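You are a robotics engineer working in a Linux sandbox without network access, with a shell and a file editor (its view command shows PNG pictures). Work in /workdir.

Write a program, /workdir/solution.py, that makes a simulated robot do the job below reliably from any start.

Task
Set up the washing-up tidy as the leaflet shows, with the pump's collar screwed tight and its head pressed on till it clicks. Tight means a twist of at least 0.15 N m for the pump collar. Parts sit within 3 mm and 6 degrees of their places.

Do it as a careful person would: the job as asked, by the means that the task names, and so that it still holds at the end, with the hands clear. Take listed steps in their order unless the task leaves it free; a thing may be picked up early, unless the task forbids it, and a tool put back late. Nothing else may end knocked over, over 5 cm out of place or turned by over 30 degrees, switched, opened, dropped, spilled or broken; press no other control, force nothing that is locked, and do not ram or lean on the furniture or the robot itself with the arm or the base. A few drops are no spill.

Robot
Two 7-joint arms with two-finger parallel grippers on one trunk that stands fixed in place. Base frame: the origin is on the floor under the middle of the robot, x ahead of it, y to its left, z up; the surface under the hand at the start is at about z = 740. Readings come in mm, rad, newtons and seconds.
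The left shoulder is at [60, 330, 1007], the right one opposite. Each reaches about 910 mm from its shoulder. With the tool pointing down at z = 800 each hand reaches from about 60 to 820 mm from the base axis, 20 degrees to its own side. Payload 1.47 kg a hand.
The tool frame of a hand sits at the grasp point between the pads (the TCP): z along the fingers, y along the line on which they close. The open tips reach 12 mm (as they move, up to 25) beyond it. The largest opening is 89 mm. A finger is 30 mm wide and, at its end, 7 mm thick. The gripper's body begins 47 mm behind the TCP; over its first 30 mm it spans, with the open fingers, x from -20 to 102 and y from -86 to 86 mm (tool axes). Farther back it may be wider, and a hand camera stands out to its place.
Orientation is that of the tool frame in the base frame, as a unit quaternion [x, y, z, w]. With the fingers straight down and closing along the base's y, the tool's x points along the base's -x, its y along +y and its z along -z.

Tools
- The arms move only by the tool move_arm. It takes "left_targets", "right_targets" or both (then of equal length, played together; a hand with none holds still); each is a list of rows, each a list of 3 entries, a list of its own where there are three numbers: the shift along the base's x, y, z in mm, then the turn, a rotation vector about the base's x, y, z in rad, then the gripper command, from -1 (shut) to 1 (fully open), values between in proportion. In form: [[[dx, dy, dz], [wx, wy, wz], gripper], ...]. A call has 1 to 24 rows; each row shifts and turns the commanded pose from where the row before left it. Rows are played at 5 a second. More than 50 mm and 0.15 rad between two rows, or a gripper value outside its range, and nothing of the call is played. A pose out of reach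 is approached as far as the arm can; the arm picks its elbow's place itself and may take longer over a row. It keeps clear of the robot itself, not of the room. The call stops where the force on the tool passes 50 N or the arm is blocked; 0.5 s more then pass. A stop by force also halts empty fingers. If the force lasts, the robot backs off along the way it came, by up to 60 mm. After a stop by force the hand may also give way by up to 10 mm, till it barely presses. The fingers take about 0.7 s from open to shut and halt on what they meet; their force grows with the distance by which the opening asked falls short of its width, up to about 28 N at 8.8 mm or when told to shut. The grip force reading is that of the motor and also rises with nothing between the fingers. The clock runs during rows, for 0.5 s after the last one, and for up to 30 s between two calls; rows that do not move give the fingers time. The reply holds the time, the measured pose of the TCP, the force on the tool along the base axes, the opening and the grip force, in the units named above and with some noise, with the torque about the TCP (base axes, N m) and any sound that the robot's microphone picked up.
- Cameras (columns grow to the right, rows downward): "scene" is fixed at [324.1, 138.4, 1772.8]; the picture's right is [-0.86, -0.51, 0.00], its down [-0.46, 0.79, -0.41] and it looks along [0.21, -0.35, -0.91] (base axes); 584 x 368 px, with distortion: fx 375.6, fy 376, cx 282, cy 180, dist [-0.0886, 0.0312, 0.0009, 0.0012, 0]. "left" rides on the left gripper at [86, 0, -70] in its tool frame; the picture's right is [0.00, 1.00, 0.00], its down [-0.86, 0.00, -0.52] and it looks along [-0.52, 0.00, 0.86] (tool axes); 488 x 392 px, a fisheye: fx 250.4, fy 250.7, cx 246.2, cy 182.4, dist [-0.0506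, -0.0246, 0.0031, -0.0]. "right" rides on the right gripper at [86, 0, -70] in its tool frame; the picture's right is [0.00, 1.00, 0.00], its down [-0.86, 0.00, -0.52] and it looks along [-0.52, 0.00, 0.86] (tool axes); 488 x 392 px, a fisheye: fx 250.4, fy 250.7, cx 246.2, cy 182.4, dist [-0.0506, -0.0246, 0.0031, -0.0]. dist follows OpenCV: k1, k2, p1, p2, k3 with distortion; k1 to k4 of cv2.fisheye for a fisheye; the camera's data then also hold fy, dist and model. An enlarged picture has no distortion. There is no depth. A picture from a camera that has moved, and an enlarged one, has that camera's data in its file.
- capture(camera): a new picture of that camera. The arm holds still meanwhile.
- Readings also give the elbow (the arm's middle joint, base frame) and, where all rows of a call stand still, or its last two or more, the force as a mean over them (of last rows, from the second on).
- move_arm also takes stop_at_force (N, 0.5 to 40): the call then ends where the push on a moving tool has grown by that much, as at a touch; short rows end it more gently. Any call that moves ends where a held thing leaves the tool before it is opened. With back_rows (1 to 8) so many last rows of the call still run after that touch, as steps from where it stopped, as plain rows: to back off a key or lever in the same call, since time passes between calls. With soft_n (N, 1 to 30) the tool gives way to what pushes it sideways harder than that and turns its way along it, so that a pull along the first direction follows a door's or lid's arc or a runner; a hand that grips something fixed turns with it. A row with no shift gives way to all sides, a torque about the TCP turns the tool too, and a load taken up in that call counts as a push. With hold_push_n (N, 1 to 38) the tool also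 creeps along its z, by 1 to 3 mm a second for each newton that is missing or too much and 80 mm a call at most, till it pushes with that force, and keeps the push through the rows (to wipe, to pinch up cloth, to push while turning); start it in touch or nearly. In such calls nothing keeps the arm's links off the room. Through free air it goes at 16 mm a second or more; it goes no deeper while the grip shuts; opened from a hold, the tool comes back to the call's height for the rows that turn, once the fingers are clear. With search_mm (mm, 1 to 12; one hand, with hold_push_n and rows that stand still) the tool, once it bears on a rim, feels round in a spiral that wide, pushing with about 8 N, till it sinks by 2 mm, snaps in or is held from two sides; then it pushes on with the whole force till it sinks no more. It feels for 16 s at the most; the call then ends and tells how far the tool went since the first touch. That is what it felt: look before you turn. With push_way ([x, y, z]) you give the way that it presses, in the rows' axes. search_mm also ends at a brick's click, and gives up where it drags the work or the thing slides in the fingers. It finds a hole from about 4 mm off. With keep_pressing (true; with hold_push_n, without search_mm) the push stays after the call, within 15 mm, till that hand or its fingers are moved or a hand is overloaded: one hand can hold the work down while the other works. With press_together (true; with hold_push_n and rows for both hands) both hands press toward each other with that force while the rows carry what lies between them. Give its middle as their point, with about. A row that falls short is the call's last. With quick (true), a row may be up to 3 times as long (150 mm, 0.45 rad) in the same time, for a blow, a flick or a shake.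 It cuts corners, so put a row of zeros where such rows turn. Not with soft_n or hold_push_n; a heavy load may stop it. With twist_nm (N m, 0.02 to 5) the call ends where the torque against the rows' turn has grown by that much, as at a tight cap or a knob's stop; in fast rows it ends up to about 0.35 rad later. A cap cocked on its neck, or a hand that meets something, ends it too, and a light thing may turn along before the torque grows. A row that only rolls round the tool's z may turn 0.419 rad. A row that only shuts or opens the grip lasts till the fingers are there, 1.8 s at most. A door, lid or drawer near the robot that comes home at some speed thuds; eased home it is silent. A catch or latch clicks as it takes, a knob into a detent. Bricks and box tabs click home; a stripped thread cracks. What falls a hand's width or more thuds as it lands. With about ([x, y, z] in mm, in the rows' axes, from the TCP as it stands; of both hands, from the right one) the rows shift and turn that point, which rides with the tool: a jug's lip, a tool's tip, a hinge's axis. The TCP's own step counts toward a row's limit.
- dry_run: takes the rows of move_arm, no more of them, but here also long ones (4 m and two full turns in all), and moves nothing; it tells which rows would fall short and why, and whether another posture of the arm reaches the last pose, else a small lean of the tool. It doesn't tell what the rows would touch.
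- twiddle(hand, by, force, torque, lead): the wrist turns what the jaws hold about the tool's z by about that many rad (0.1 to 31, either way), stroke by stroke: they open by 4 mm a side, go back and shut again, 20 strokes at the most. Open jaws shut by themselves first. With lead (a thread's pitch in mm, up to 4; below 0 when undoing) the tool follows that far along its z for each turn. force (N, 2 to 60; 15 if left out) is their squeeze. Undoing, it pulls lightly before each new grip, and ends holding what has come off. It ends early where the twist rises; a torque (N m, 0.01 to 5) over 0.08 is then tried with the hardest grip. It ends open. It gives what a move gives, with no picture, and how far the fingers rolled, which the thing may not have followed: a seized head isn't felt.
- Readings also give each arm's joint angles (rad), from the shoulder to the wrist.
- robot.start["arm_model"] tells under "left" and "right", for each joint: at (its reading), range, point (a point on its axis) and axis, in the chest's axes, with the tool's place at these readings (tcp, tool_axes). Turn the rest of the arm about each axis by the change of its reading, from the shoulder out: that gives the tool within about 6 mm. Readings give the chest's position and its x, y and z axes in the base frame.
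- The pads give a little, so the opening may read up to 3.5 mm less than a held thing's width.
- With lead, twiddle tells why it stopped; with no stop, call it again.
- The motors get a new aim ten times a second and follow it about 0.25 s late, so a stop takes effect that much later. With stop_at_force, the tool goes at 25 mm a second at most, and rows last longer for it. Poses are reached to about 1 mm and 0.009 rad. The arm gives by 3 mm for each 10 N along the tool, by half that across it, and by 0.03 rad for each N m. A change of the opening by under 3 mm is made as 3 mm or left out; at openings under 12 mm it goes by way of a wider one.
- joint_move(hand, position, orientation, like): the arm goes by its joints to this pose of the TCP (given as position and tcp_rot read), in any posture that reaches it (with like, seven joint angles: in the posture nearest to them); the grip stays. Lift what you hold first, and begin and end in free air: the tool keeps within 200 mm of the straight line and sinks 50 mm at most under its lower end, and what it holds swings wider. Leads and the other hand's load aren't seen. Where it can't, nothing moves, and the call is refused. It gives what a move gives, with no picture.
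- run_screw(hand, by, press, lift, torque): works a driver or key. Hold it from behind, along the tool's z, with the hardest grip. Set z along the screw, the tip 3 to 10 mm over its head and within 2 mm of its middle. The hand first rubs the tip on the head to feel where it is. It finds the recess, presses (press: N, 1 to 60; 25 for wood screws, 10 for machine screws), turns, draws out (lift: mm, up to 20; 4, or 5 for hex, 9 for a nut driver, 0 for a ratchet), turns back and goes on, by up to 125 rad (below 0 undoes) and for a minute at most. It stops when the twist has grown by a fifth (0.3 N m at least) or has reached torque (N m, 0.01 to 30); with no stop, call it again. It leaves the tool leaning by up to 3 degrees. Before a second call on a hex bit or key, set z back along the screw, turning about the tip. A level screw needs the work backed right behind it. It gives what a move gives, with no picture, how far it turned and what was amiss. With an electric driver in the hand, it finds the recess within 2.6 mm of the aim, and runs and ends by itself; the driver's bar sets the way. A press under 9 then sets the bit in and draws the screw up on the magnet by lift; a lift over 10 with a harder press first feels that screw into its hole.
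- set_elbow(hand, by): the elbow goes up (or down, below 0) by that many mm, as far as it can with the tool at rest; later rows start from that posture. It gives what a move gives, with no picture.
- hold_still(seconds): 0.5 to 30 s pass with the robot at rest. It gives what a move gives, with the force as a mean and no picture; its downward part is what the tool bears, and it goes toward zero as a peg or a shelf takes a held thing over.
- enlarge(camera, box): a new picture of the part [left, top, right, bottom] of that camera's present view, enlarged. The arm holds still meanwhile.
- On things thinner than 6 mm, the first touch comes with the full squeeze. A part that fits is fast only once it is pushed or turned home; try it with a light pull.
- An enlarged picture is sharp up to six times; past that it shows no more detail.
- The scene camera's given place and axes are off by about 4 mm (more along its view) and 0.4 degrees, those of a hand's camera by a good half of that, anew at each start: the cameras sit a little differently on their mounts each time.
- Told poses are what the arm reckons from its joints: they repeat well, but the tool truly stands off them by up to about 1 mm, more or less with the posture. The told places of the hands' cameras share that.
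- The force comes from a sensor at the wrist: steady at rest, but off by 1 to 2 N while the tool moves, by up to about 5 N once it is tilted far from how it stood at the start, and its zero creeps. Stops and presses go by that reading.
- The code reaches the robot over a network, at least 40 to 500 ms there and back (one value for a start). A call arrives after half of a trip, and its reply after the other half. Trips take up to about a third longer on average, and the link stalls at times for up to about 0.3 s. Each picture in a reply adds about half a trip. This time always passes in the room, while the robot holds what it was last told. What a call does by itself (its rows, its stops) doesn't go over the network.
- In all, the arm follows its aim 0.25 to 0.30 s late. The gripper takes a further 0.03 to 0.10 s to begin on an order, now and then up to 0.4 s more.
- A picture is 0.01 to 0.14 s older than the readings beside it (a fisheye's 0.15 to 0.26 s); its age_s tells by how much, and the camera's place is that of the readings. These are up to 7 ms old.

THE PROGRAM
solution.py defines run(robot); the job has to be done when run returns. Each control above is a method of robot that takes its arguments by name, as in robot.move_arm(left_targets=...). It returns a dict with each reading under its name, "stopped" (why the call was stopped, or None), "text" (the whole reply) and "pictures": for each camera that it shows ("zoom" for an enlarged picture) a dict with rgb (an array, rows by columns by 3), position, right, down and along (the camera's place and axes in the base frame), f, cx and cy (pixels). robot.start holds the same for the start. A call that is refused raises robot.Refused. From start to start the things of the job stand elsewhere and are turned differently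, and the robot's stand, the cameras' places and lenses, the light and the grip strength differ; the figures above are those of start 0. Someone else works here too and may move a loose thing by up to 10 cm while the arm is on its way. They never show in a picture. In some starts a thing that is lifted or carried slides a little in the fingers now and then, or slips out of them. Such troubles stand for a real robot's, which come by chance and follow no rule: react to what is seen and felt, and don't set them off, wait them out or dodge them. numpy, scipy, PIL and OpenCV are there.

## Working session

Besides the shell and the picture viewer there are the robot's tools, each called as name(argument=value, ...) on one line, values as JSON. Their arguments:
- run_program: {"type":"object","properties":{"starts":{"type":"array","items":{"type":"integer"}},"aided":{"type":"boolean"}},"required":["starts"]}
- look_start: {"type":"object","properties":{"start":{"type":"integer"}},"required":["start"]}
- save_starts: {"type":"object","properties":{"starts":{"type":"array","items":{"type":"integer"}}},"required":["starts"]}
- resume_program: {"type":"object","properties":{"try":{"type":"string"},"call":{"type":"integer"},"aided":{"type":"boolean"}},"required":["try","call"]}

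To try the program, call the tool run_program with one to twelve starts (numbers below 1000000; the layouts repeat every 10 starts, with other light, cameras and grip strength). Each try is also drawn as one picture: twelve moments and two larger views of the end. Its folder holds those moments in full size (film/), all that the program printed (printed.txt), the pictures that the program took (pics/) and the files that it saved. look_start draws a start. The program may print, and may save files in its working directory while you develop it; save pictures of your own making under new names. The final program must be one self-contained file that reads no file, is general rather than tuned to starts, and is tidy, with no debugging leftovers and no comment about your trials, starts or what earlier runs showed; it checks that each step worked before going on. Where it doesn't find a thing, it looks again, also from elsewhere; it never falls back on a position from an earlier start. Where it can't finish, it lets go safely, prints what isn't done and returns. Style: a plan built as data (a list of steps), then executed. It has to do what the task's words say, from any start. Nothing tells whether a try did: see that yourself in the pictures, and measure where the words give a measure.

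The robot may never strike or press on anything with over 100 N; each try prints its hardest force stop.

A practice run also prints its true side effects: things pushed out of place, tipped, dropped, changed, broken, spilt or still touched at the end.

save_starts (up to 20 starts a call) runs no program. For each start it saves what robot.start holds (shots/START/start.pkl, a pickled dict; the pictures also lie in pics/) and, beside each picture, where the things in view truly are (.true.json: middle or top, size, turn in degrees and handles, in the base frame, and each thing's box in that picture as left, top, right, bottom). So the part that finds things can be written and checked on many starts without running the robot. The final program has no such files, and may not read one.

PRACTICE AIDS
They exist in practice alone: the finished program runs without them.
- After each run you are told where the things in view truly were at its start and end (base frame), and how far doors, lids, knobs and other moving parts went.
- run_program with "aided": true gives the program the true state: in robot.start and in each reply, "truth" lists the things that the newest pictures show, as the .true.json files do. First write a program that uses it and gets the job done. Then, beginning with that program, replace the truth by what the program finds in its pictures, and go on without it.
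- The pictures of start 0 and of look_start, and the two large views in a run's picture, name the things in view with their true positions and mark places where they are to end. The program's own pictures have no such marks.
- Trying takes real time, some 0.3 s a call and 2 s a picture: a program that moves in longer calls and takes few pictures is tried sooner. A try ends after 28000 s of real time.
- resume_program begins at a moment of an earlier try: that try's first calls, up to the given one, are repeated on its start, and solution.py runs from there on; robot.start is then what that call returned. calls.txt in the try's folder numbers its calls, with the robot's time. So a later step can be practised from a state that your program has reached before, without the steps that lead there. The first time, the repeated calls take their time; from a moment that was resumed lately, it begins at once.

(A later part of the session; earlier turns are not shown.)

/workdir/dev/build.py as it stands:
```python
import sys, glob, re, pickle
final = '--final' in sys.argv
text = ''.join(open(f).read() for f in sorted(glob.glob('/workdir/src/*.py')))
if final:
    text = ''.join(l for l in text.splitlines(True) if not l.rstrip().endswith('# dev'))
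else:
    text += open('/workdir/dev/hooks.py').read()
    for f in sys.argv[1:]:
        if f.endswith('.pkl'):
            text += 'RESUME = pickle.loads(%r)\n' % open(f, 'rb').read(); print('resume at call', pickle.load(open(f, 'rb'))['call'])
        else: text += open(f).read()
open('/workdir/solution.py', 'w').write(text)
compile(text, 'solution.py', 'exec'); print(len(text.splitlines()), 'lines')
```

View /workdir/runs/054_start131/film.png

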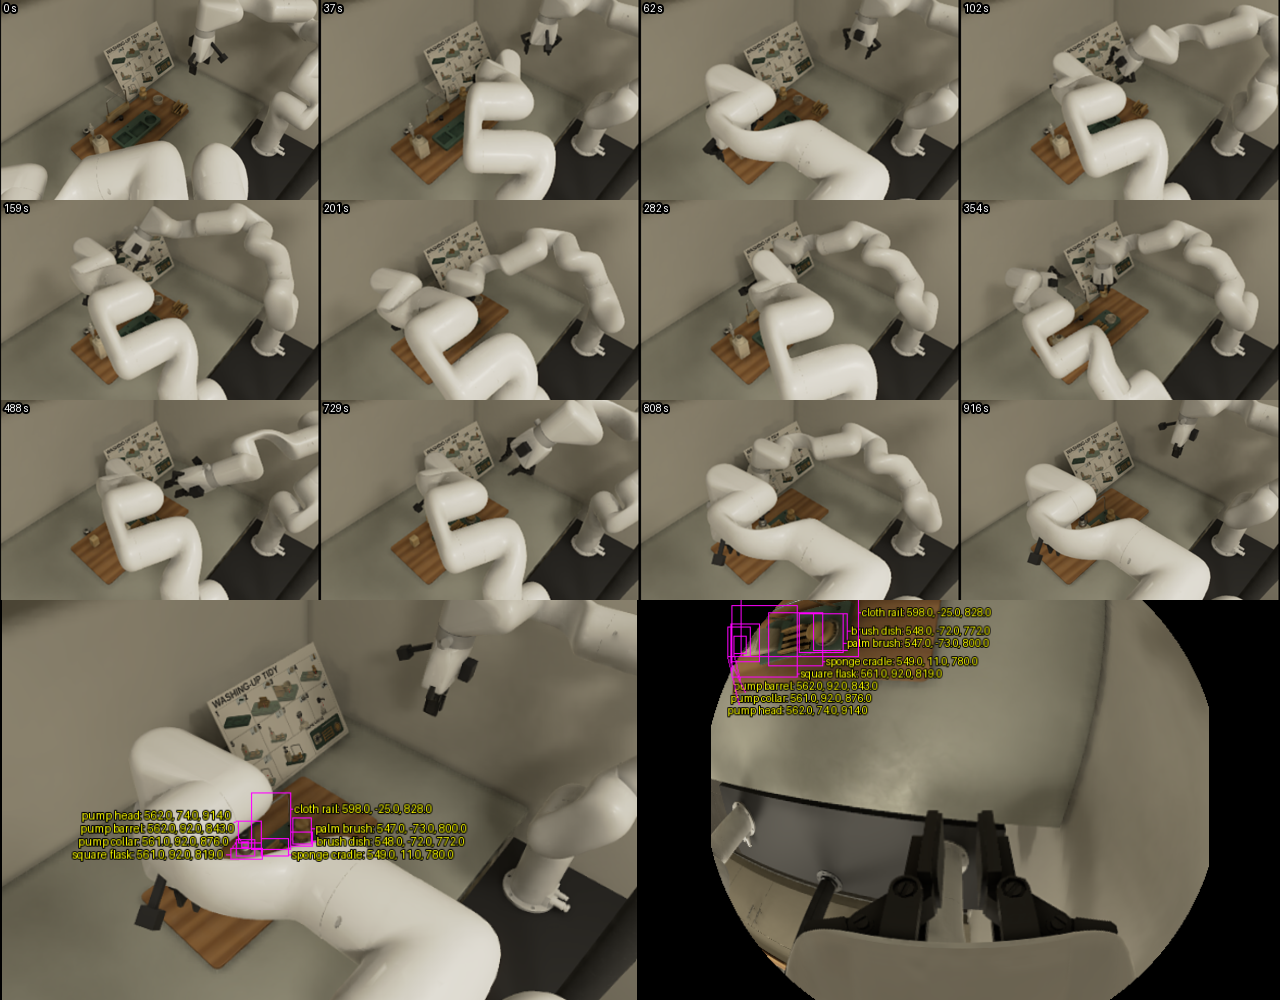

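```bash
cd /workdir && cat src/g_rig.py src/h_sight.py
```

```text
# ---------------------------------------------------------------- moving and looking

UNSEEN = TABLE + 235                # till the bench has been looked over, things are taken to stand this high
WALLS = np.array([420, -595])       # the bench's back and side wall, from the tray's middle


class Setback(Exception):
    """Something didn't go as meant; the step is taken up anew."""


class Refusal(Setback):
    """The robot refused a call."""


class NoWay(Setback):
    """No hand can get at a part, or bring it on."""


class Rig:
    """The robot with its arms, and what is known of the things on the bench."""

    def __init__(self, robot):
        self.robot, self.things = robot, make_things()
        self.seats = make_seats(self.things)
        self.arms = [Arm(hand, robot.start) for hand in ('left', 'right')]
        self.floor = UNSEEN     # the hands stay above this
        self.settled = True
        self.clicks = 0         # how many have been heard

    @contextmanager
    def keeping_above(self, floor):
        self.floor = floor
        try:
            yield
        finally:
            self.floor = TABLE if self.things.leaflet.pose is not None else UNSEEN

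    def other(self, arm):
        return self.arms[arm is self.arms[0]]

    def placed(self, *but):
        """The things whose poses are known, but for these."""
        return [thing for thing in vars(self.things).values() if thing.pose is not None and thing not in but]

    def seats_of(self, thing):
        """Those seats and holders of a thing whose places are known."""
        return [seat for seat in vars(self.seats).values() if seat.part is thing and {seat.base, seat.frame} <= set(self.placed())]

    def homes(self, thing):
        """For each of them, the poses in which it may be there."""
        return [seat.likely_poses for seat in self.seats_of(thing)]

    def room(self, arm, *but, parked=False):
        """The arm's surroundings without its load and the things named, if need be with the other arm taken as parked."""
        other = self.other(arm)
        balls = other.balls((PARKED if parked else other.joints)[None])[0]
        return Room(self.placed(arm.held, *but), balls, self.floor, self.walls(arm))

    def walls(self, arm):
        """Where the walls are; till the tray shows that, the arm goes no farther out than it has to."""
        if self.things.tray.pose is not None:
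            return WALLS + self.things.tray.pose[:2, 3]
        limbs = arm.limb_balls(arm.joints[None])[0]
        return 950, min(-520, (limbs[:, 1] - limbs[:, 3]).min() - FAR)

    def call(self, control, **arguments):
        """Runs a control that gives readings, and tells why it was stopped, if it was."""
        try:
            reply = getattr(self.robot, control)(**arguments)
        except self.robot.Refused as refusal:
            log('   refused', control, refusal)  # dev
            raise Refusal(f'{control} was refused: {refusal}') from refusal
        watch_reply(self, control, arguments, reply)  # dev
        self.settled = control == 'hold_still'
        self.clicks += any(word in reply['text'].partition('heard:')[2] for word in ('snap', 'click'))
        for arm in self.arms:
            arm.read(reply)
        for arm in self.arms:
            if arm.held and arm.opening < 2:
                thing, arm.held = arm.held, None
                thing.lose()
                raise Setback(f'the {thing.name} slipped out of the fingers')
        return reply['stopped']

    def play(self, arm, rows, **options):
        """Plays (shift, turn) rows with the gripper as it is told to be."""
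        rows = [[list(map(float, shift)), list(map(float, turn)), arm.order] for shift, turn in rows]
        for first in range(0, len(rows), 24):
            stopped = self.call('move_arm', **{f'{arm.hand}_targets': rows[first:first + 24]}, **options)
            if stopped:
                return stopped
        return None

    def slide(self, arm, target, step=20.0, **options):
        """Moves the tool along a straight line, by `step` mm a row."""
        twist = twist_between(arm.tool, target, np.zeros(3))
        count = int(max(length(twist[:3]) / step, length(twist[3:]) / 0.08)) + 1
        return self.play(arm, [(twist[:3] / count, twist[3:] / count)] * count, **options)

    def open_to(self, arm, opening):
        arm.held, arm.order = None, float(np.clip(opening / 44 - 1, -1, 1))
        self.play(arm, [(np.zeros(3), np.zeros(3))])

    def take_posture(self, arm, joints, tool=None, halvings=2):
        tool = arm.tools(joints[None])[0] if tool is None else tool
        try:
            stopped = self.call('joint_move', hand=arm.hand, position=tool[:3, 3].tolist(), like=joints.tolist(),
                                orientation=Rotation.from_matrix(tool[:3, :3]).as_quat().tolist())
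        except Refusal:
            if not halvings:
                raise
            self.take_posture(arm, (arm.joints + joints) / 2, halvings=halvings - 1)
            return self.take_posture(arm, joints, tool, halvings - 1)
        if np.abs(arm.joints - joints).max() > 0.25: log('   posture', np.round(joints, 2), 'got', arm.joints)  # dev
        if stopped:
            raise Setback(f'the {arm.hand} arm was stopped on its way: {stopped}')

    def follow(self, arm, route, tool=None):
        """Goes through these postures; with a load by short legs, which can't cut the curves of the planned way."""
        if arm.held:
            route = [joints for leg in itertools.pairwise([arm.joints, *route]) for joints in short_legs(arm, *leg)]
        for joints in route[:-1]:
            self.take_posture(arm, joints)
        self.take_posture(arm, route[-1], tool)

    def park(self, arm):
        if np.abs(arm.joints - PARKED)[:6].max() > 0.1:
            route = find_route(arm, self.room(arm), np.append(PARKED[:6], np.clip(arm.joints[6], -2.5, 2.5)))
            if route is None:
                raise Setback(f'the {arm.hand} arm has no free way back')
            self.follow(arm, route)

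    def travel(self, arm, tool, work):
        """Brings the tool through free air to a pose from which it can slide on to the pose `work`."""
        at_work, _ = arm.solve(work[None])
        (joints,), _ = arm.solve(tool[None], at_work)
        if self.room(arm).to_other_arm(arm.balls(np.vstack([at_work, np.linspace(arm.joints, joints, 12)]))).min() < 60:
            self.park(self.other(arm))
        route = find_route(arm, self.room(arm), joints)
        if route is None:
            self.park(self.other(arm))
            route = find_route(arm, self.room(arm), joints)
        if route is None:
            raise Setback(f'the {arm.hand} arm has no free way there')
        self.follow(arm, route, tool)

    def snap(self, arm, points):
        """An enlarged picture of these points from where the camera is, or None if it doesn't face them."""
        lens, local = arm.lens, carry(inv(arm.tool @ CAMERA), points)
        angle = angle_between(local, Z)
        bent = angle * (1 + sum(k * angle ** (2 * i + 2) for i, k in enumerate(lens['dist'])))
        pixels = unit(local[:, :2]) * (lens['f'] * bent)[:, None] + (lens['cx'], lens['cy'])
        centre, half = (pixels.min(axis=0) + pixels.max(axis=0)) / 2, np.clip(np.ptp(pixels, axis=0).max() / 2, 30, 150)
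        size = np.array(lens['rgb'].shape[1::-1])
        if (centre < 0).any() or (centre > size).any():
            return None
        centre = np.clip(centre, half + 1, size - half - 1)
        if not self.settled:
            self.call('hold_still', seconds=0.5)
        reply = self.robot.enlarge(camera=arm.hand, box=[int(v) for v in (*(centre - half), *(centre + half))])
        balls = np.vstack([each.balls(each.joints[None], loaded=False)[0] for each in self.arms])
        return View(reply['pictures']['zoom'], arm, balls)

    def watch(self, arm, points, unlike=(), but=(), distances=(270, 370, 470), steepness=0.72):
        """Brings the camera to where it sees the points well, and tells whether it got there."""
        room = self.room(arm)
        for joints in plan_view(arm, room, self.room(arm, *but), points, unlike, distances, steepness):
            if np.array_equal(joints, arm.joints):
                return True
            route = find_route(arm, room, joints)
            if route:
                self.follow(arm, route)
                return True
        return False


# ---------------------------------------------------------------- finding and measuring the things

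TALLEST = TABLE + 170                           # no part stands higher
AREA = np.array([(-270, -560), (370, 500)])     # where parts may lie, from the tray's middle
NEARBY = 190                                    # a lost part is first sought this far round its last place
TILES = [(-70, -280), (220, -280), (220, 0), (-70, 0), (-70, 290), (220, 290)]


def corners(thing, margin, pose=None):
    """The corners of the box round a thing."""
    box = zip(thing.mesh.points.min(axis=0) - margin, thing.mesh.points.max(axis=0) + margin)
    return carry(thing.pose if pose is None else pose, list(itertools.product(*box)))


def landmarks(thing, pose=None):
    return carry(thing.pose if pose is None else pose, thing.balls[5::10, :3])


def patch(centre, half):
    """Points spread over a square of the bench."""
    return np.array([(centre[0] + a, centre[1] + b, TABLE + 20) for a, b in itertools.product((-half, 0, half), repeat=2)])


def nearer_arm(rig, point):
    return min(rig.arms, key=lambda arm: abs(arm.pivots[0, 1] - point[1]))


def two_views(rig, points, frame, but, worker=None):
    """Pictures of `frame` by both cameras, from different sides; a worker's camera stays where it is."""
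    if worker is None:
        worker = nearer_arm(rig, points.mean(axis=0))
        if length((rig.other(worker).tool[:3, 3] - points.mean(axis=0))[:2]) < 150:
            rig.park(rig.other(worker))
        rig.watch(worker, points, but=but)
    rig.watch(rig.other(worker), points, [(worker.tool @ CAMERA)[:3, 3]], but)
    views = [view for view in (rig.snap(rig.other(worker), frame), rig.snap(worker, frame)) if view]
    if not views:
        raise Setback('neither camera faces the work')
    return views


def identify(rig, thing, pose, worker=None):
    """Takes a close look at where a thing is thought to lie; gives its best fit there or near by, if any is convincing."""
    views = two_views(rig, landmarks(thing, pose), corners(thing, 22, pose), thing.stack, worker)
    search = Search(thing, views, rig.placed(*thing.stack))
    rivals = search.candidates(carry(pose, thing.mesh.middle)[:2] + [[-30], [30]], rig.homes(thing), 2400)
    return search.best([pose] + rivals[:4])


def confirm(rig, thing, worker=None):
    """Sees that a thing still lies about where it did, and takes its pose anew."""
    guess = identify(rig, thing, thing.pose, worker)
    if guess is None:
        thing.lose()
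        raise Setback(f'the {thing.name} is not where it was')
    thing.move_to(guess.pose)


def single_out(rig, thing, poses):
    """Looks closely at up to three of these places, till one shows the thing plainly; it takes the best pose seen."""
    guesses = []
    for _ in range(3):
        if poses and not any(guess.closure > PLAIN for guess in guesses):
            guesses += filter(None, [identify(rig, thing, poses[0])])
            poses = [pose for pose in poses if length(carry(pose - poses[0], thing.mesh.middle)) > 25]
    if guesses:
        thing.move_to(max(guesses, key=attrgetter('closure')).pose)


def look_over(rig, centre, earlier):
    """Pictures a square of the bench from above, from another side than the earlier pictures of it."""
    arm = nearer_arm(rig, centre)
    if abs(rig.other(arm).tool[1, 3] - centre[1]) < 330:
        rig.park(rig.other(arm))
    rig.watch(arm, patch(centre, 80), [view.eye for view in earlier], [rig.things.tray], (400, 470), 0.95)
    return [view for view in [rig.snap(arm, patch(centre, 165))] if view]


def whereabouts(thing, middle, reach):
    """The corners of the area in which a thing may lie: clear of the walls, and within reach of its last place."""
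    area = middle + AREA + thing.mesh.radius * np.array([(0, 1), (-1, 0)])
    return area if thing.last is None else np.clip(carry(thing.last, thing.mesh.middle)[:2] + [[-reach], [reach]], *area)


def seek(rig, things):
    """Looks for lost things: first round where they last were, then all over the bench, then from other sides."""
    middle = rig.things.tray.latest[:2, 3]
    nearby = [tuple(carry(thing.last, thing.mesh.middle)[:2]) for thing in things if thing.last is not None]
    tiles, pictures = [tuple(middle + tile) for tile in TILES], {}
    for arm in rig.arms:
        rig.park(arm)
    with rig.keeping_above(TALLEST):
        for centres, reach in [(2 * nearby, NEARBY)] + 3 * [(tiles, np.inf)]:
            for centre in centres:
                pictures[centre] = pictures.get(centre, []) + look_over(rig, centre, pictures.get(centre, []))
            views = sum(pictures.values(), [])
            if centres is tiles:
                measure(rig, [Guess(thing, thing.pose, GROUNDED) for thing in (rig.things.board, rig.things.leaflet)], views)
            for thing in (thing for thing in things if thing.pose is None and views):
                poses = Search(thing, views, rig.placed(*thing.stack)).candidates(whereabouts(thing, middle, reach), rig.homes(thing))
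                log('  seek', thing.name, [(carry(p, thing.mesh.middle).round().tolist(), round(float(MERITS[id(p)]), 2)) for p in poses[:3]])  # dev
                holders = [seat.pose for seat in rig.seats_of(thing) if seat.base is rig.things.board and thing.last is None]
                single_out(rig, thing, holders + poses)
            if all(thing.pose is not None for thing in things):
                return


def trace(rig, seat):
    """Looks for a lost part in its seat, wherever that is by now; one that is covered by others is taken to be there."""
    if seat.base.pose is not None:
        with suppress(Setback):
            confirm(rig, seat.base)
    need(rig, seat.base, seat.frame)
    if seat.part.riders:
        seat.part.move_to(seat.pose)
    else:
        single_out(rig, seat.part, [seat.pose])


def need(rig, *things):
    """Makes sure that the poses of these things are known."""
    for thing in things:
        for seat in vars(rig.seats).values():
            if thing.pose is None and seat.part is thing and thing in seat.base.riders:
                trace(rig, seat)
        if thing.pose is None:
            seek(rig, [thing])
        if thing.pose is None:
            raise Setback(f'the {thing.name} is not to be found')


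def overview(rig):
    """Finds the board, the tray and the leaflet in wide pictures from high up."""
    fixtures, views = (rig.things.board, rig.things.tray, rig.things.leaflet), []
    for _ in range(3):
        for arm in rig.arms:
            centre = (640, 0.35 * arm.pivots[0, 1])
            rig.park(rig.other(arm))
            rig.watch(arm, patch(centre, 100), [view.eye for view in views if view.arm is arm], (), (520, 600), 0.9)
            views += [view for view in [rig.snap(arm, patch(centre, 330))] if view]
            arm.white = np.median([view.rgb[::4, ::4] for view in views if view.arm is arm], axis=(0, 1, 2))
        for thing in (thing for thing in fixtures if thing.pose is None):
            search = Search(thing, views, rig.placed())
            guess = search.best(search.candidates(BENCH, count=30000)[:4])
            thing.pose = guess and search.relief.settle(thing, levelled(guess.pose, thing.mesh.middle)[None])[0]
        if all(thing.pose is not None for thing in fixtures):
            return
    raise Setback('the board, the tray and the leaflet are not all in sight')


def calibrate(rig):
    """Finds how the cameras sit on their mounts, from pictures of the tray from six sides."""
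    tray, views = rig.things.tray, []
    for _, arm in itertools.product(range(3), rig.arms):
        rig.park(rig.other(arm))
        rig.watch(arm, landmarks(tray), [view.eye for view in views if view.arm is arm], [tray], (280, 340))
        views += [view for view in [rig.snap(arm, corners(tray, 12))] if view]
    guess, = fit([Guess(tray, tray.pose, GROUNDED * [1, 1, 0.25, 1, 1, 1])], views, [], WIDE + FINE, True, 500)
    show(guess, views, [])  # dev
    for arm in rig.arms: log('   mount', np.round(twist_between(np.eye(4), arm.mount, np.zeros(3)) * [1, 1, 1, 57.3, 57.3, 57.3], 2))  # dev
    if guess.score < SURE:
        tray.lose()
        raise Setback('the tray is not where it seemed to be')
    tray.pose = guess.pose


def survey(rig):
    things = rig.things
    with rig.keeping_above(UNSEEN):
        overview(rig)
    with rig.keeping_above(TALLEST):
        calibrate(rig)
    seek(rig, [things.barrel, things.rail, things.flask, things.cradle, things.brush, things.dish, things.head, things.collar])


def measure(rig, guesses, views):
    """Fits the guesses to the views together. Things that fit take their new poses; the others are given back."""
    others = [(thing.mesh, thing.pose) for thing in rig.placed(*(guess.thing for guess in guesses))]
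    for guess in guesses:
        guess.pose = refit(guess, views, others + [other.body for other in guesses if other is not guess]).pose
    fit(guesses, views, others, FINE[1:])
    for guess in guesses: show(guess, views, others + [g.body for g in guesses if g is not guess], guess.score < KEPT)  # dev
    for guess in reversed(guesses):
        if guess.score > KEPT:
            guess.thing.move_to(guess.pose)
    for arm in rig.arms:
        if arm.held:
            arm.hold = inv(arm.tool) @ arm.held.pose
    return [guess.thing for guess in guesses if guess.score <= KEPT]


def guess_hold(rig, arm, views, count=10000):
    """A guess at the pose of what is held, which may have slid or swung between the pads."""
    slides, swings = CHANCE.normal(0, (9, 0.5, 9), (count, 3)), np.outer(CHANCE.uniform(-1.8, 1.8, count), Y)
    poses = arm.tool @ pose_of(slides, rot(swings)) @ arm.hold
    merits = Search(arm.held, views, rig.placed(arm.held)).merits(poses, 3.0)
    return Guess(arm.held, arm.held.pose, LOOSE, poses[np.argsort(-merits)[:7]])


def guess_lean(thing):
    """A guess at the pose of a thing that was stood up and may have tipped."""
    return Guess(thing, thing.pose, LOOSE, [thing.pose @ turned(5 * DEG * axis) for axis in (X, Y, -X, -Y)])


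def guess_upright(thing):
    return Guess(thing, levelled(thing.pose, thing.mesh.middle), LEVEL)


def seat_views(rig, seat, worker=None):
    """Two pictures of a part and the rim of its seat."""
    rim = carry(seat.pose, list(itertools.product((-25, 25), (-25, 25), (seat.depth - 15, seat.depth))))
    points = np.vstack([landmarks(seat.part)[::2], rim[1::2] + 8 * Z])
    return two_views(rig, points, np.vstack([corners(seat.part, 10), rim]), seat.part.stack, worker)


def inspect(rig, seat, worker=None):
    """Measures a part against its seat and tells whether it sits there."""
    part, base = seat.part, seat.base
    guesses = [guess_lean(part)] if seat.hides_base else [guess_lean(part), guess_upright(base)]
    unseen = measure(rig, guesses, seat_views(rig, seat, worker))
    if part in unseen or (unseen and not seat.holds):
        for thing in unseen:
            thing.lose()
        raise Setback(f'the {unseen[0].name} is not seen in its place')
    log('   seated miss', np.round(seat.miss * [1, 1, 1, 57.3, 57.3, 57.3], 1), seat.holds, 'askew', np.round(seat.askew[3:] / DEG, 1))  # dev
    base.riders = base.riders | {part} if seat.holds else base.riders - {part}
    return seat.holds
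```

```bash
cd /workdir && cat dev/hooks.py && python3 dev/build.py
```

```text
# ======================================================== development only
import pickle, time, re, os, traceback
from PIL import Image
np.set_printoptions(suppress=True, linewidth=200, precision=2)
SHOWN, MERITS, NOTED, LAST = [], {}, [], {}
_LOG = []
def log(*a):
    if not _LOG: _LOG.append(open('log.txt', 'w') if not os.getcwd().rstrip('/') == '/workdir' else __import__('sys').stdout)
    print(*a, file=_LOG[0], flush=True)
_print = print
def print(*a, **k):
    if 'file' not in k and _LOG and _LOG[0].name == 'log.txt': log('>>>', *a)
    _print(*a, **k)
def describe(m):
    a, b = m.start @ m.grip['tool'], m.end @ m.grip['tool']
    f = lambda t: 'tilt %.0f az %.0f cam %.0f' % (angle_between(t[:3, 2], -Z) / DEG, heading(t[:3, 2]) / DEG, heading(t[:3, 0]) / DEG)
    return '%s cost %.1f w %.0f flaw %.1f %s | %s -> %s at %s up %s' % (m.arm.hand, m.cost, m.grip['width'], m.grip['flaw'], m.kind, f(a), f(b), np.round(m.end[:3, 3]), np.round(m.end[:3, 2], 1))
def overlay(v, mesh, pose, others):
    im = np.clip(v.rgb * 1.3, 0, 255).astype('u1').copy()
    for u in v.project(carry(pose, v.outline(mesh, pose, 300, others)[0]))[0]:
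        cv2.circle(im, (int(round(u[0])), int(round(u[1]))), 1, (255, 0, 255), -1)
    up = -v.pose[2, :2]
    k = int(round(np.arctan2(up[0], up[1]) / (np.pi / 2))) % 4
    return np.ascontiguousarray(np.rot90(im, -k))
def note(search, g):
    NOTED.append('t%.0f s%.2f C%.2f g%.0f c%.2f' % (angle_between(g.pose[:3, 2], Z) / DEG, g.score, g.closure, g.gain, search.rate(g.pose[None], 2.0)[1][0]))
def show(g, views, others, bad=False):
    n = len(SHOWN); SHOWN.append(g.thing.name)
    log('   [%d]%s %s mid %s tilt %.1f yaw %.1f score %.2f C %.2f %s share %s moved %.1f' % (n, ' BAD' * bool(bad), g.thing.name, np.round(g.middle, 1), angle_between(g.pose[:3, 2], Z) / DEG, heading(g.pose[:3, 0]) / DEG, g.score, g.closure, g.scores, g.shares,
        length(g.middle - g.thing.middle) if g.thing.pose is not None else -1), '{%s}' % ' | '.join(NOTED) if len(NOTED) > 1 or (bad and NOTED) else '')
    NOTED.clear()
    if views and _LOG[0].name == 'log.txt':
        os.makedirs('fits', exist_ok=True)
        Image.fromarray(np.hstack([cv2.resize(overlay(v, *g.body, others), (488, 488)) for v in views[:6]])).save('fits/%03d.jpg' % n, quality=88)
        pickle.dump(dict(name=g.thing.name, pose=g.pose, views=[v.raw for v in views], poses={k: t.pose for k, t in vars(LAST['rig'].things).items()}, mounts={a.hand: a.mount for a in LAST['rig'].arms}, whites={a.hand: a.white for a in LAST['rig'].arms}), open('fits/%03d.pkl' % n, 'wb'))
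_V0 = View.__init__
def _vinit(s, p, a, b):
    _V0(s, p, a, b); s.raw = dict(hand=a.hand, pic={k: v for k, v in p.items() if k != 'rgb'}, png=cv2.imencode('.png', p['rgb'])[1], balls=b.astype('f4'))
View.__init__ = _vinit
NAMES = {'tidy tray': 'tray', 'tidy parts board': 'board', 'sponge cradle': 'cradle', 'brush dish': 'dish', 'palm brush': 'brush', 'square flask': 'flask', 'pump barrel': 'barrel', 'pump collar': 'collar', 'pump head': 'head', 'cloth rail': 'rail'}
def watch_reply(rig, control, arguments, reply):
    LAST['t'] = reply.get('t'); LAST['rig'] = rig
    heard = reply['text'].partition('heard:')[2].split('\n')[0]
    stop = reply['stopped'] or ''
    if heard or (stop and not ('as much as was asked' in stop and arguments.get('stop_at_force', 0) <= 4)) or control == 'twiddle' or 'search_mm' in arguments:
        extra = [l for l in reply['text'].split('\n') if re.match('fingers|strokes|search|felt', l)]
        log('   ! call %d t %.0f' % (rig.robot.n, reply['t']), control, arguments.get('stop_at_force', ''), stop[:150], 'HEARD' * bool(heard), heard, *extra)
        if 'search_mm' in arguments: log(reply['text'].split('\n')[-3:])
class Counted:
    def __init__(s, robot): s.r, s.n, s.start, s.Refused = robot, 0, {**RESUME['start'], 'pictures': RESUME['lens']} if RESUME else robot.start, robot.Refused
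    def __getattr__(s, name):
        f = getattr(s.r, name)
        def g(**k):
            r = f(**k); s.n += 1
            return r
        return g
RESUME = None
def skip_step(rig, k, step):
    if RESUME and k < RESUME['step']: return True
    st = {'poses': {n: t.pose for n, t in vars(rig.things).items()}, 'lasts': {n: t.last for n, t in vars(rig.things).items()}, 'riders': {n: [r.name for r in t.riders] for n, t in vars(rig.things).items()},
          'mounts': [a.mount for a in rig.arms], 'whites': [a.white for a in rig.arms], 'orders': [a.order for a in rig.arms], 'joints': [a.joints for a in rig.arms], 'call': rig.robot.n, 'step': k,
          'start': {n: v for n, v in rig.robot.start.items() if n != 'pictures'}, 'lens': {a.hand: {**a.lens, 'rgb': np.zeros(a.lens['rgb'].shape[:2] + (0,))} for a in rig.arms}}
    pickle.dump(st, open('state%d.pkl' % k, 'wb')); log('STEP', k, step.title, 'call', rig.robot.n, 't', LAST.get('t'), 'cpu %.0f' % time.process_time())
def restore(robot, st):
    robot.start = {**st['start'], 'pictures': st['lens']}; robot.n = st['call']
    rig = Rig(robot); by = {t.name: t for t in vars(rig.things).values()}
    for n, p in st['poses'].items():
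        t = getattr(rig.things, n); t.pose, t.last, t.riders = p, st['lasts'][n], {by[r] for r in st['riders'][n]}
    for a, m, o, w, j in zip(rig.arms, st['mounts'], st['orders'], st['whites'], st['joints']): a.mount, a.order, a.white, a.joints = m, o, w, j; a.tool = a.tools(j[None])[0]
    rig.floor = TABLE; LAST['rig'] = rig
    return rig
def maybe_resumed(rig):
    log('start')
    if not RESUME: return rig
    rig = restore(rig.robot, RESUME); rig.call('hold_still', seconds=0.5)
    return rig
def meddle(at, seat, attempt): return at
def verdict(rig): log('END call', rig.robot.n, 't', LAST.get('t'), 'cpu %.0f' % time.process_time())
2303 lines
```

run_program(starts=[131,135], aided=true)

```text
start 131: the program ran to its end; ended at 847 s after 450 calls; force stops 0; side effects: none; picture: runs/055_start131/film.png
truly, at the start (base frame, mm): sponge cradle middle [492.0, -235.0, 771.0], turned 97.0 degrees; brush dish middle [616.0, -205.0, 763.0], turned -90.0 degrees; palm brush middle [698.0, -176.0, 786.0], turned -84.0 degrees; square flask middle [585.0, 205.0, 810.0], turned -5.0 degrees; pump barrel middle [651.0, 195.0, 823.0], turned -90.0 degrees; cloth rail middle [704.0, 0.0, 823.0], turned -90.0 degrees; pump collar middle [742.0, 175.0, 749.0], turned 40.0 degrees; pump head middle [672.0, 29.0, 761.0], turned 88.0 degrees; red tape gun middle [390.0, 744.0, 769.0], turned 10.0 degrees; tidy tray middle [561.0, 10.0, 762.0], turned -90.0 degrees
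truly, at the end (base frame, mm): sponge cradle middle [548.0, 10.0, 780.0], turned 90.0 degrees; brush dish middle [549.0, -71.0, 772.0], turned -179.0 degrees; palm brush middle [549.0, -71.0, 800.0], turned 87.0 degrees; square flask middle [561.0, 92.0, 819.0], turned 91.0 degrees; pump barrel middle [561.0, 92.0, 843.0], turned -32.0 degrees; cloth rail middle [598.0, -25.0, 828.0], turned -90.0 degrees; pump collar middle [561.0, 92.0, 876.0], turned 55.0 degrees; pump head middle [561.0, 75.0, 914.0], turned -90.0 degrees
The washing-up tidy is set up.

start 135: the program ran to its end; ended at 857 s after 454 calls; force stops 0; side effects: none; picture: runs/055_start135/film.png
truly, at the start (base frame, mm): sponge cradle middle [481.0, -45.0, 767.0], turned -85.0 degrees; brush dish middle [666.0, -305.0, 763.0], turned -90.0 degrees; palm brush middle [745.0, -281.0, 786.0], turned -127.0 degrees; square flask middle [638.0, 88.0, 810.0], turned 23.0 degrees; pump barrel middle [701.0, 95.0, 823.0], turned -90.0 degrees; cloth rail middle [754.0, -100.0, 823.0], turned -90.0 degrees; pump collar middle [711.0, -160.0, 759.0], turned -88.0 degrees; pump head middle [876.0, -21.0, 751.0], turned -7.0 degrees; tidy tray middle [611.0, -90.0, 762.0], turned -90.0 degrees; tidy parts board middle [636.0, -90.0, 767.0], turned -90.0 degrees
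truly, at the end (base frame, mm): sponge cradle middle [598.0, -90.0, 780.0], turned 90.0 degrees; brush dish middle [599.0, -171.0, 772.0], turned 53.0 degrees; palm brush middle [599.0, -171.0, 800.0], turned 51.0 degrees; square flask middle [611.0, -8.0, 819.0], turned 90.0 degrees; pump barrel middle [611.0, -9.0, 843.0], turned -91.0 degrees; cloth rail middle [648.0, -124.0, 828.0], turned -90.0 degrees; pump collar middle [611.0, -8.0, 876.0], turned 12.0 degrees; pump head middle [611.0, -26.0, 913.0], turned -90.0 degrees
screw the collar on tight: the pump collar is not where it was
The washing-up tidy is set up.
```

```bash
cd /workdir && ls runs/054_start131/pics | grep png | tail -32 | tr '\n' ' '; echo; cat runs/054_start131/pics/$(ls runs/054_start131/pics | grep json | tail -10 | head -1); echo; grep -n 'rail' runs/055_start131/log.txt | cut -c1-250; cat src/e_search.py
```

```text
423_zoom.png 424_zoom.png 431_zoom.png 432_zoom.png 441_zoom.png 442_zoom.png 456_zoom.png 457_zoom.png 463_zoom.png 464_zoom.png 471_zoom.png 472_zoom.png 479_zoom.png 480_zoom.png 486_zoom.png 487_zoom.png 495_zoom.png 496_zoom.png 502_zoom.png 503_zoom.png 512_zoom.png 513_zoom.png 520_zoom.png 521_zoom.png 527_zoom.png 528_zoom.png 535_zoom.png 536_zoom.png 544_zoom.png 545_zoom.png 551_zoom.png 552_zoom.png 
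{"position": [783.7, -192.4, 1011.6], "right": [0.8348, -0.165, -0.5252], "down": [-0.4158, -0.8144, -0.4051], "along": [-0.3609, 0.5565, -0.7483], "f": 487.7, "cx": 245.9, "cy": 360.7, "age_s": 0.242}
13:  seek cloth rail [([704.0, 1.0, 823.0], 0.49)]
14:   [7] cloth rail mid [703.4   0.5 823.7] tilt 0.4 yaw -90.2 score 0.69 C 0.71 [0.61 0.79] share [0.78 0.79] moved -1.0 {t0 s0.69 C0.70 g448 c0.84 | t0 s0.69 C0.70 g448 c0.84}
140:STEP 9 stand the cloth rail in its holes call 380 t 717.3 cpu 135
141:  move cloth rail right cost 1.1 w 6 flaw 0.0 seat | tilt 15 az -0 cam 90 -> tilt 15 az -0 cam 90 at [598. -25. 760.] up [0. 0. 1.]
142:   [61] cloth rail mid [706.3  -2.5 820.1] tilt 0.2 yaw -91.0 score 0.57 C 0.53 [0.7  0.47] share [0.69 0.73] moved 5.6 {t0 s0.57 C0.51 g289 c0.79 | t0 s0.59 C0.52 g297 c0.79}
144:  move cloth rail left cost 1.1 w 6 flaw 0.0 seat | tilt 15 az -1 cam 89 -> tilt 15 az -0 cam 90 at [598. -25. 760.] up [0. 0. 1.]
145:   [62] cloth rail mid [703.5   0.2 824.3] tilt 0.2 yaw -90.1 score 0.59 C 0.65 [0.74 0.46] share [0.69 0.65] moved 5.8 {t0 s0.60 C0.69 g284 c0.73 | t0 s0.60 C0.69 g281 c0.72}
147:  move cloth rail right cost 1.1 w 6 flaw 0.0 seat | tilt 15 az 1 cam 90 -> tilt 15 az -0 cam 90 at [598. -25. 760.] up [0. 0. 1.]
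148:   [63] cloth rail mid [705.9  -1.5 821.1] tilt 0.2 yaw -90.9 score 0.59 C 0.53 [0.71 0.51] share [0.7  0.71] moved 4.4 {t0 s0.60 C0.50 g302 c0.81 | t0 s0.61 C0.51 g306 c0.81 | t158 s0.44 C0.08 g173 c0.89}
150:   [64] cloth rail mid [705.4   0.1 877.3] tilt 0.2 yaw -91.6 score 0.63 C 0.55 [0.74 0.51] share [0.88 0.6 ] moved 2.3 
151:  move cloth rail right cost 1.0 w 6 flaw 0.0 seat | tilt 15 az -3 cam 89 -> tilt 15 az -1 cam 90 at [598. -25. 760.] up [0. 0. 1.]
152:   [65] cloth rail mid [597.6 -23.4 853.9] tilt 0.6 yaw -89.0 score 0.70 C 0.69 [0.79 0.59] share [0.92 0.6 ] moved 2.3 
156:   [67] cloth rail mid [602.3 -23.3 828.4] tilt 2.8 yaw -90.0 score 0.69 C 0.74 [0.81 0.59] share [0.9  0.82] moved 2.6 
159:STEP 10 set the cloth rail upright call 426 t 800.2 cpu 156
160:   [69] cloth rail mid [601.3 -23.1 827.7] tilt 2.9 yaw -90.2 score 0.59 C 0.44 [0.57 0.64] share [0.91 0.9 ] moved 1.2 
164:   [71] cloth rail mid [597.9 -24.2 828.2] tilt 0.2 yaw -90.1 score 0.67 C 0.55 [0.63 0.73] share [0.9  0.91] moved 1.3 
168:   [73] cloth rail mid [597.9 -24.4 828.4] tilt 0.2 yaw -90.5 score 0.61 C 0.61 [0.57 0.66] share [0.71 0.92] moved 0.2 
180:   final cloth rail [ 0.6  0.5 -0.8 -0.1 -0.2  0.1] True False


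# ---------------------------------------------------------------- searching pictures for a thing

BENCH = np.array([[250, -680], [1050, 680]])    # the corners of the area in which things are sought
BINS = 8                                        # edge directions that are told apart
UNBOUNDED = 5000                                # a depth beyond everything
ASPECTS = spread_ways(128)
CHANCE = np.random.default_rng(1)


def tones_of(rgb):
    """Colours as warmth, greenness and lightness, each on a log scale."""
    red, green, blue = np.moveaxis(np.log(rgb), -1, 0)
    return np.stack([red - blue, green - (red + blue) / 2, green], axis=-1)


@lru_cache(None)
def sketches(mesh):
    """For each aspect of a mesh: 40 edge points, the directions of those edges, and 12 points on its faces."""
    skin, normals = mesh.scatter(150)
    drawn = []
    for aspect in ASPECTS:
        axes = rot(turn_onto(Z, -aspect))
        camera = Pinhole(pose_of(mesh.middle + (400 + mesh.radius) * aspect, axes), 500, (0, 0))
        points, ways, _ = camera.edge_points(mesh, np.eye(4), 160)
        facing = np.where(camera.hidden(skin, [(mesh, np.eye(4))]), -1, normals @ aspect)
        faces = skin[facing >= min(0.35, facing.max())]
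        points, ways, faces = (each[np.linspace(0, len(each) - 1, count).astype(int)]
                               for each, count in ((points, 40), (ways, 40), (faces, 12)))
        drawn.append(np.vstack([points, points + ways, faces]))
    return np.array(drawn, np.float32)


class Relief:
    """The height of whatever is known to stand on the bench: of what can bear a thing, and of what is only in the way."""
    CELL = 3.0

    def __init__(self, things):
        self.heights, self.roofs = np.full((2, *(np.ptp(BENCH, axis=0) / self.CELL).astype(int)), TABLE, np.float32)
        for thing in things:
            points = carry(thing.pose, thing.skin)
            np.maximum.at(self.heights if thing.bears else self.roofs, self.cells(points), np.float32(points[:, 2]))
        self.heights, self.roofs = (cv2.erode(cv2.dilate(each, np.ones((3, 3))), np.ones((5, 5))) for each in (self.heights, self.roofs))

    def cells(self, points):
        cells = np.clip(((points[..., :2] - BENCH[0]) / self.CELL).astype(int), 0, np.array(self.heights.shape) - 1)
        return cells[..., 0], cells[..., 1]

    def ground(self, points):
        """The height of the bench or the board under these points."""
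        return np.minimum(self.heights[self.cells(points)], TABLE + 10)

    def admits(self, thing, poses):
        """Which poses leave the thing in front of what is only in the way."""
        points = carry(poses, thing.balls[::6, :3])
        return (points[..., 2] > self.roofs[self.cells(points)] - 8).all(axis=-1)

    def settle(self, thing, poses):
        """The poses raised or lowered till the thing touches what is under it."""
        points = carry(poses, thing.feet)
        return shifted(poses, np.outer((self.heights[self.cells(points)] - points[..., 2]).max(axis=1), Z))


class Evidence:
    """What one view tells of a thing: where edges run, where its colour shows, and how far the sight is free."""

    def __init__(self, view, thing, others):
        self.view, self.thing, self.maps = view, thing, {}
        self.scale = float(view.f * max(-view.pose[2, 2], 0.4) / (view.eye[2] - TABLE - 20))
        self.free, self.distances = self.free_depths(others), self.edge_distances(others)
        off = (tones_of((view.rgb + 3) / view.arm.white) - tones_of(thing.colour)) / (0.18, 0.06, 0.5)
        self.tint = cv2.dilate(np.float32(1 / (1 + ((off ** 2).sum(axis=2) / 3) ** 2)), self.disc(1))

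    def disc(self, radius):
        return cv2.getStructuringElement(cv2.MORPH_ELLIPSE, (2 * round(radius * self.scale) + 1,) * 2)

    def nearest_depths(self, clouds, radius):
        """For each pixel, the depth of the nearest of these points, each taken as a disc of that radius."""
        depths = np.full(self.view.size[::-1], UNBOUNDED, np.float32)
        for pixels, depth in map(self.view.project, clouds):
            shown = self.view.inside(pixels, 0) & (depth > 1)
            np.minimum.at(depths, tuple(pixels[shown].astype(int).T[::-1]), depth[shown])
        return cv2.erode(depths, self.disc(radius))

    def free_depths(self, others):
        """How far each pixel sees past the robot and the other things."""
        free = self.nearest_depths([carry(other.pose, other.skin) for other in others], 2.5) + 15
        for (column, row), depth, radius in zip(*self.view.project(self.view.balls[:, :3]), self.view.balls[:, 3]):
            if depth > radius + 5:
                cv2.circle(free, (int(column), int(row)), int((radius + 1) * self.view.f / depth), 0, -1)
        return np.pad(free[3:-3, 3:-3], 3)

    def edge_distances(self, others):
        """For each direction, how far each pixel is from an edge that runs about that way and isn't another thing's."""
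        outlines = [carry(other.pose, self.view.edge_points(other.mesh, other.pose, int(8 * other.mesh.radius))[0]) for other in others]
        edges, across = self.view.edge_map
        edges = edges & (self.nearest_depths(outlines, 3) == UNBOUNDED)
        return np.array([cv2.distanceTransform(np.uint8(~edges | (np.abs(np.cos(across - way)) > 0.36)), cv2.DIST_L2, 3)
                         for way in np.arange(BINS) * np.pi / BINS])

    def spots(self, pixels):
        """Flat indices into the picture."""
        column, row = (np.clip(pixels[..., i], 0, self.view.size[i] - 1).astype(np.int32) for i in (0, 1))
        return row * self.view.size[0] + column

    def appeal(self, points):
        """How much the picture looks like the thing round each point, and whether it shows the point."""
        reach = self.thing.mesh.radius * self.scale
        crossed = [cv2.blur(np.float32(edges < 2 * self.scale), (int(2 * reach) | 1,) * 2) for edges in self.distances]
        busy = np.max([np.minimum(crossed[i], crossed[i - BINS // 2]) for i in range(BINS // 2)], axis=0)
        tinted = cv2.blur(self.tint, (int(0.6 * reach) | 1,) * 2)
        pixels, depth = self.view.project(points)
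        spots = self.spots(pixels)
        shown = self.free.take(spots) > depth
        return shown * (np.minimum(busy * self.thing.mesh.radius, 2) * tinted).take(spots), shown

    def tally(self, poses, blur):
        """For each pose, sums over its sketch: edge points met, edge points shown, face points in its colour, face points shown."""
        view, mesh = self.view, self.thing.mesh
        local = (inv(view.pose) @ poses).astype(np.float32)
        middles = carry(local, mesh.middle[None])[:, 0]
        live = view.inside(middles[:, :2] / np.maximum(middles[:, 2:], 1) * view.f + view.centre, -mesh.radius * self.scale / 2)
        aspect = (np.einsum('ni,nij->nj', -middles[live], local[live, :3, :3]) @ ASPECTS.T).argmax(axis=1)
        points = carry(local[live], sketches(mesh)[aspect])
        pixels = points[..., :2] / np.maximum(points[..., 2:], 1) * np.float32(view.f) + view.centre.astype(np.float32)
        spots = self.spots(pixels)
        shown = self.free.take(spots) > points[..., 2]
        bins = np.rint(heading(pixels[:, 40:80] - pixels[:, :40]) * (BINS / np.pi)).astype(np.int32) % BINS
        met = self.nearness(blur).take(bins * self.free.size + spots[:, :40]) / 100
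        sums = np.zeros((4, len(poses)))
        sums[:, live] = [part.mean(axis=1) for part in (met * shown[:, :40], shown[:, :40],
                                                        self.tint.take(spots[:, 80:]) * shown[:, 80:], shown[:, 80:])]
        return sums * min(self.scale, 1)

    def nearness(self, blur):
        """For each direction and pixel: how near an edge is, less what mere clutter would give, in hundredths."""
        if blur not in self.maps:
            near = 100 * np.exp(-0.5 * np.minimum(self.distances / float(max(blur * self.scale, 1.2)), 5) ** 2)
            self.maps[blur] = np.int8([each - 0.6 * cv2.blur(each, (int(14 * blur * self.scale) | 1,) * 2) for each in near])
        return self.maps[blur]


class Search:
    """Seeks a thing that lies still among other things, in some views."""

    def __init__(self, thing, views, others):
        self.thing, self.views, self.bodies = thing, views, [(other.mesh, other.pose) for other in others]
        self.evidence = [Evidence(view, thing, others) for view in views]
        self.relief = Relief(other for other in others if other not in thing.stack)

    def rate(self, poses, blur):
        """How well the pictures bear out each pose by its edges, and by its colour."""
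        met, edges, tinted, faces = sum(each.tally(poses, blur) for each in self.evidence)
        return met / (edges + 0.35), tinted / (faces + 0.02)

    def merits(self, poses, blur):
        edges, colour = self.rate(poses, blur)
        return edges * (0.15 + colour) * self.relief.admits(self.thing, poses)

    def scatter(self, rest, area, count):
        """Poses like `rest`, some of them leaning, strewn over those spots of an area that look promising."""
        spots = np.column_stack([CHANCE.uniform(*area, (6 * count, 2)), np.zeros(6 * count)])
        spots[:, 2] = self.relief.heights[self.relief.cells(spots)]
        appeal, shown = np.sum([each.appeal(spots + carry(rest, self.thing.mesh.middle)) for each in self.evidence], axis=0)
        odds = (appeal / (shown + 0.5)) ** 2 + 1e-9
        leaning = CHANCE.random((count, 1)) < (0.3 if self.thing.pinches else 0)
        axes = rot(CHANCE.normal(size=(count, 3)) * (0.4, 0.4, 0) * leaning) @ rot(np.outer(CHANCE.uniform(*self.thing.headings, count), Z))
        return pose_of(CHANCE.choice(spots, count, p=odds / odds.sum()), axes) @ rest

    def climb(self, poses, litter=14):
        """Improves the best of many poses by random steps; gives (merit, pose) pairs."""
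        thing, middle, radius = self.thing, self.thing.mesh.middle, self.thing.mesh.radius
        blur, broods = max(4.5, 0.09 * radius), poses[:, None]
        for keep in np.geomspace(len(poses) / 40, 20, 6).astype(int):
            broods = self.relief.settle(thing, broods.reshape(-1, 4, 4)).reshape(broods.shape)
            merits = self.merits(broods.reshape(-1, 4, 4), blur).reshape(broods.shape[:2])
            best = np.argsort(-merits.max(axis=1))[:keep]
            parents, merits = broods[best, merits.argmax(axis=1)[best]], merits.max(axis=1)[best]
            blur = max(0.75 * blur, 1.5)
            steps = CHANCE.normal(size=(keep, litter, 6)) * blur * CHANCE.uniform(0.2, 1.3, (keep, litter, 1))
            steps[:, 0] = 0
            turns = rot(steps[..., 3:].reshape(-1, 3) * (1 if thing.pinches else Z) / radius).reshape(keep, litter, 3, 3)
            broods = pose_of(carry(parents, middle[None]) + steps[..., :3], turns @ parents[:, None, :3, :3]) @ pose_of(-middle)
        return list(zip(merits, parents))

    def candidates(self, area, homes=(), count=12000):
        """The likeliest poses in an area or among those of the homes, the best first."""
        found = [max(zip(1.6 * self.merits(poses, 2.0), poses), key=itemgetter(0)) for poses in homes]
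        for rest in self.thing.rests:
            for merit, pose in self.climb(self.scatter(rest, area, count)):
                spot = carry(pose, self.thing.mesh.middle)[:2]
                if length(spot - np.clip(spot, *area)) < 30:
                    found.append((merit, pose))
        found.sort(key=itemgetter(0), reverse=True)
        distinct, alike = [], 0.04 * self.thing.mesh.radius + 1.2
        for merit, pose in found:
            if merit > max(0.5 * found[0][0], 0.05) and all(self.thing.apart(pose, other) > alike for other in distinct):
                distinct.append(pose)
                MERITS[id(pose)] = merit  # dev
        return distinct

    def refine(self, pose):
        """Fits the thing from this pose; it is taken to lie level on what is under it unless the pictures speak against that."""
        thing = self.thing
        free = Guess(thing, pose, LOOSE, ground=self.relief.ground) if thing.pinches else Guess(thing, pose, 2 * LEVEL)
        fit([free], self.views, self.bodies, WIDE + FINE)
        ups = (np.array(thing.rests)[:, None] @ spins(thing.sides))[..., 2, :3].reshape(-1, 3) @ free.pose[:3, :3].T
        up = ups[np.argmax(ups[:, 2])]
        if angle_between(up, Z) > 16 * DEG:
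            return free
        flat = twisted(free.pose, np.hstack([np.zeros(3), turn_onto(up, Z)]), free.middle)
        settled = self.relief.settle(thing, flat[None])[0]
        level = Guess(thing, settled, GROUNDED) if abs(settled[2, 3] - flat[2, 3]) < 4 else Guess(thing, flat, LEVEL)
        fit([level], self.views, self.bodies, WIDE[-1:] + FINE)
        return level if level.score > 0.88 * free.score else free

    def convinces(self, guess):
        """Whether a fit has the thing's edges and colour, in a place where it can be."""
        doubted = self.thing.wiry and (guess.scores < SURE)[guess.shares > 0.5].any()
        return (guess.score > SURE and guess.closure > CLOSED and not doubted and self.relief.admits(self.thing, guess.pose)
                and self.rate(guess.pose[None], 2.0)[1][0] > 0.3)

    def best(self, poses):
        """The best fit from any of these poses, an upright one being preferred; None if none is convincing."""
        guesses = [self.refine(pose) for pose in poses]
        for guess in guesses: note(self, guess)  # dev
        best = max(filter(self.convinces, guesses), key=lambda guess: guess.gain * (1 + 0.15 * guess.pose[2, 2]), default=None)
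        best = best and refit(best, self.views, self.bodies)
        if guesses: show(best or guesses[0], self.views, self.bodies, best is None)  # dev
        return best
```

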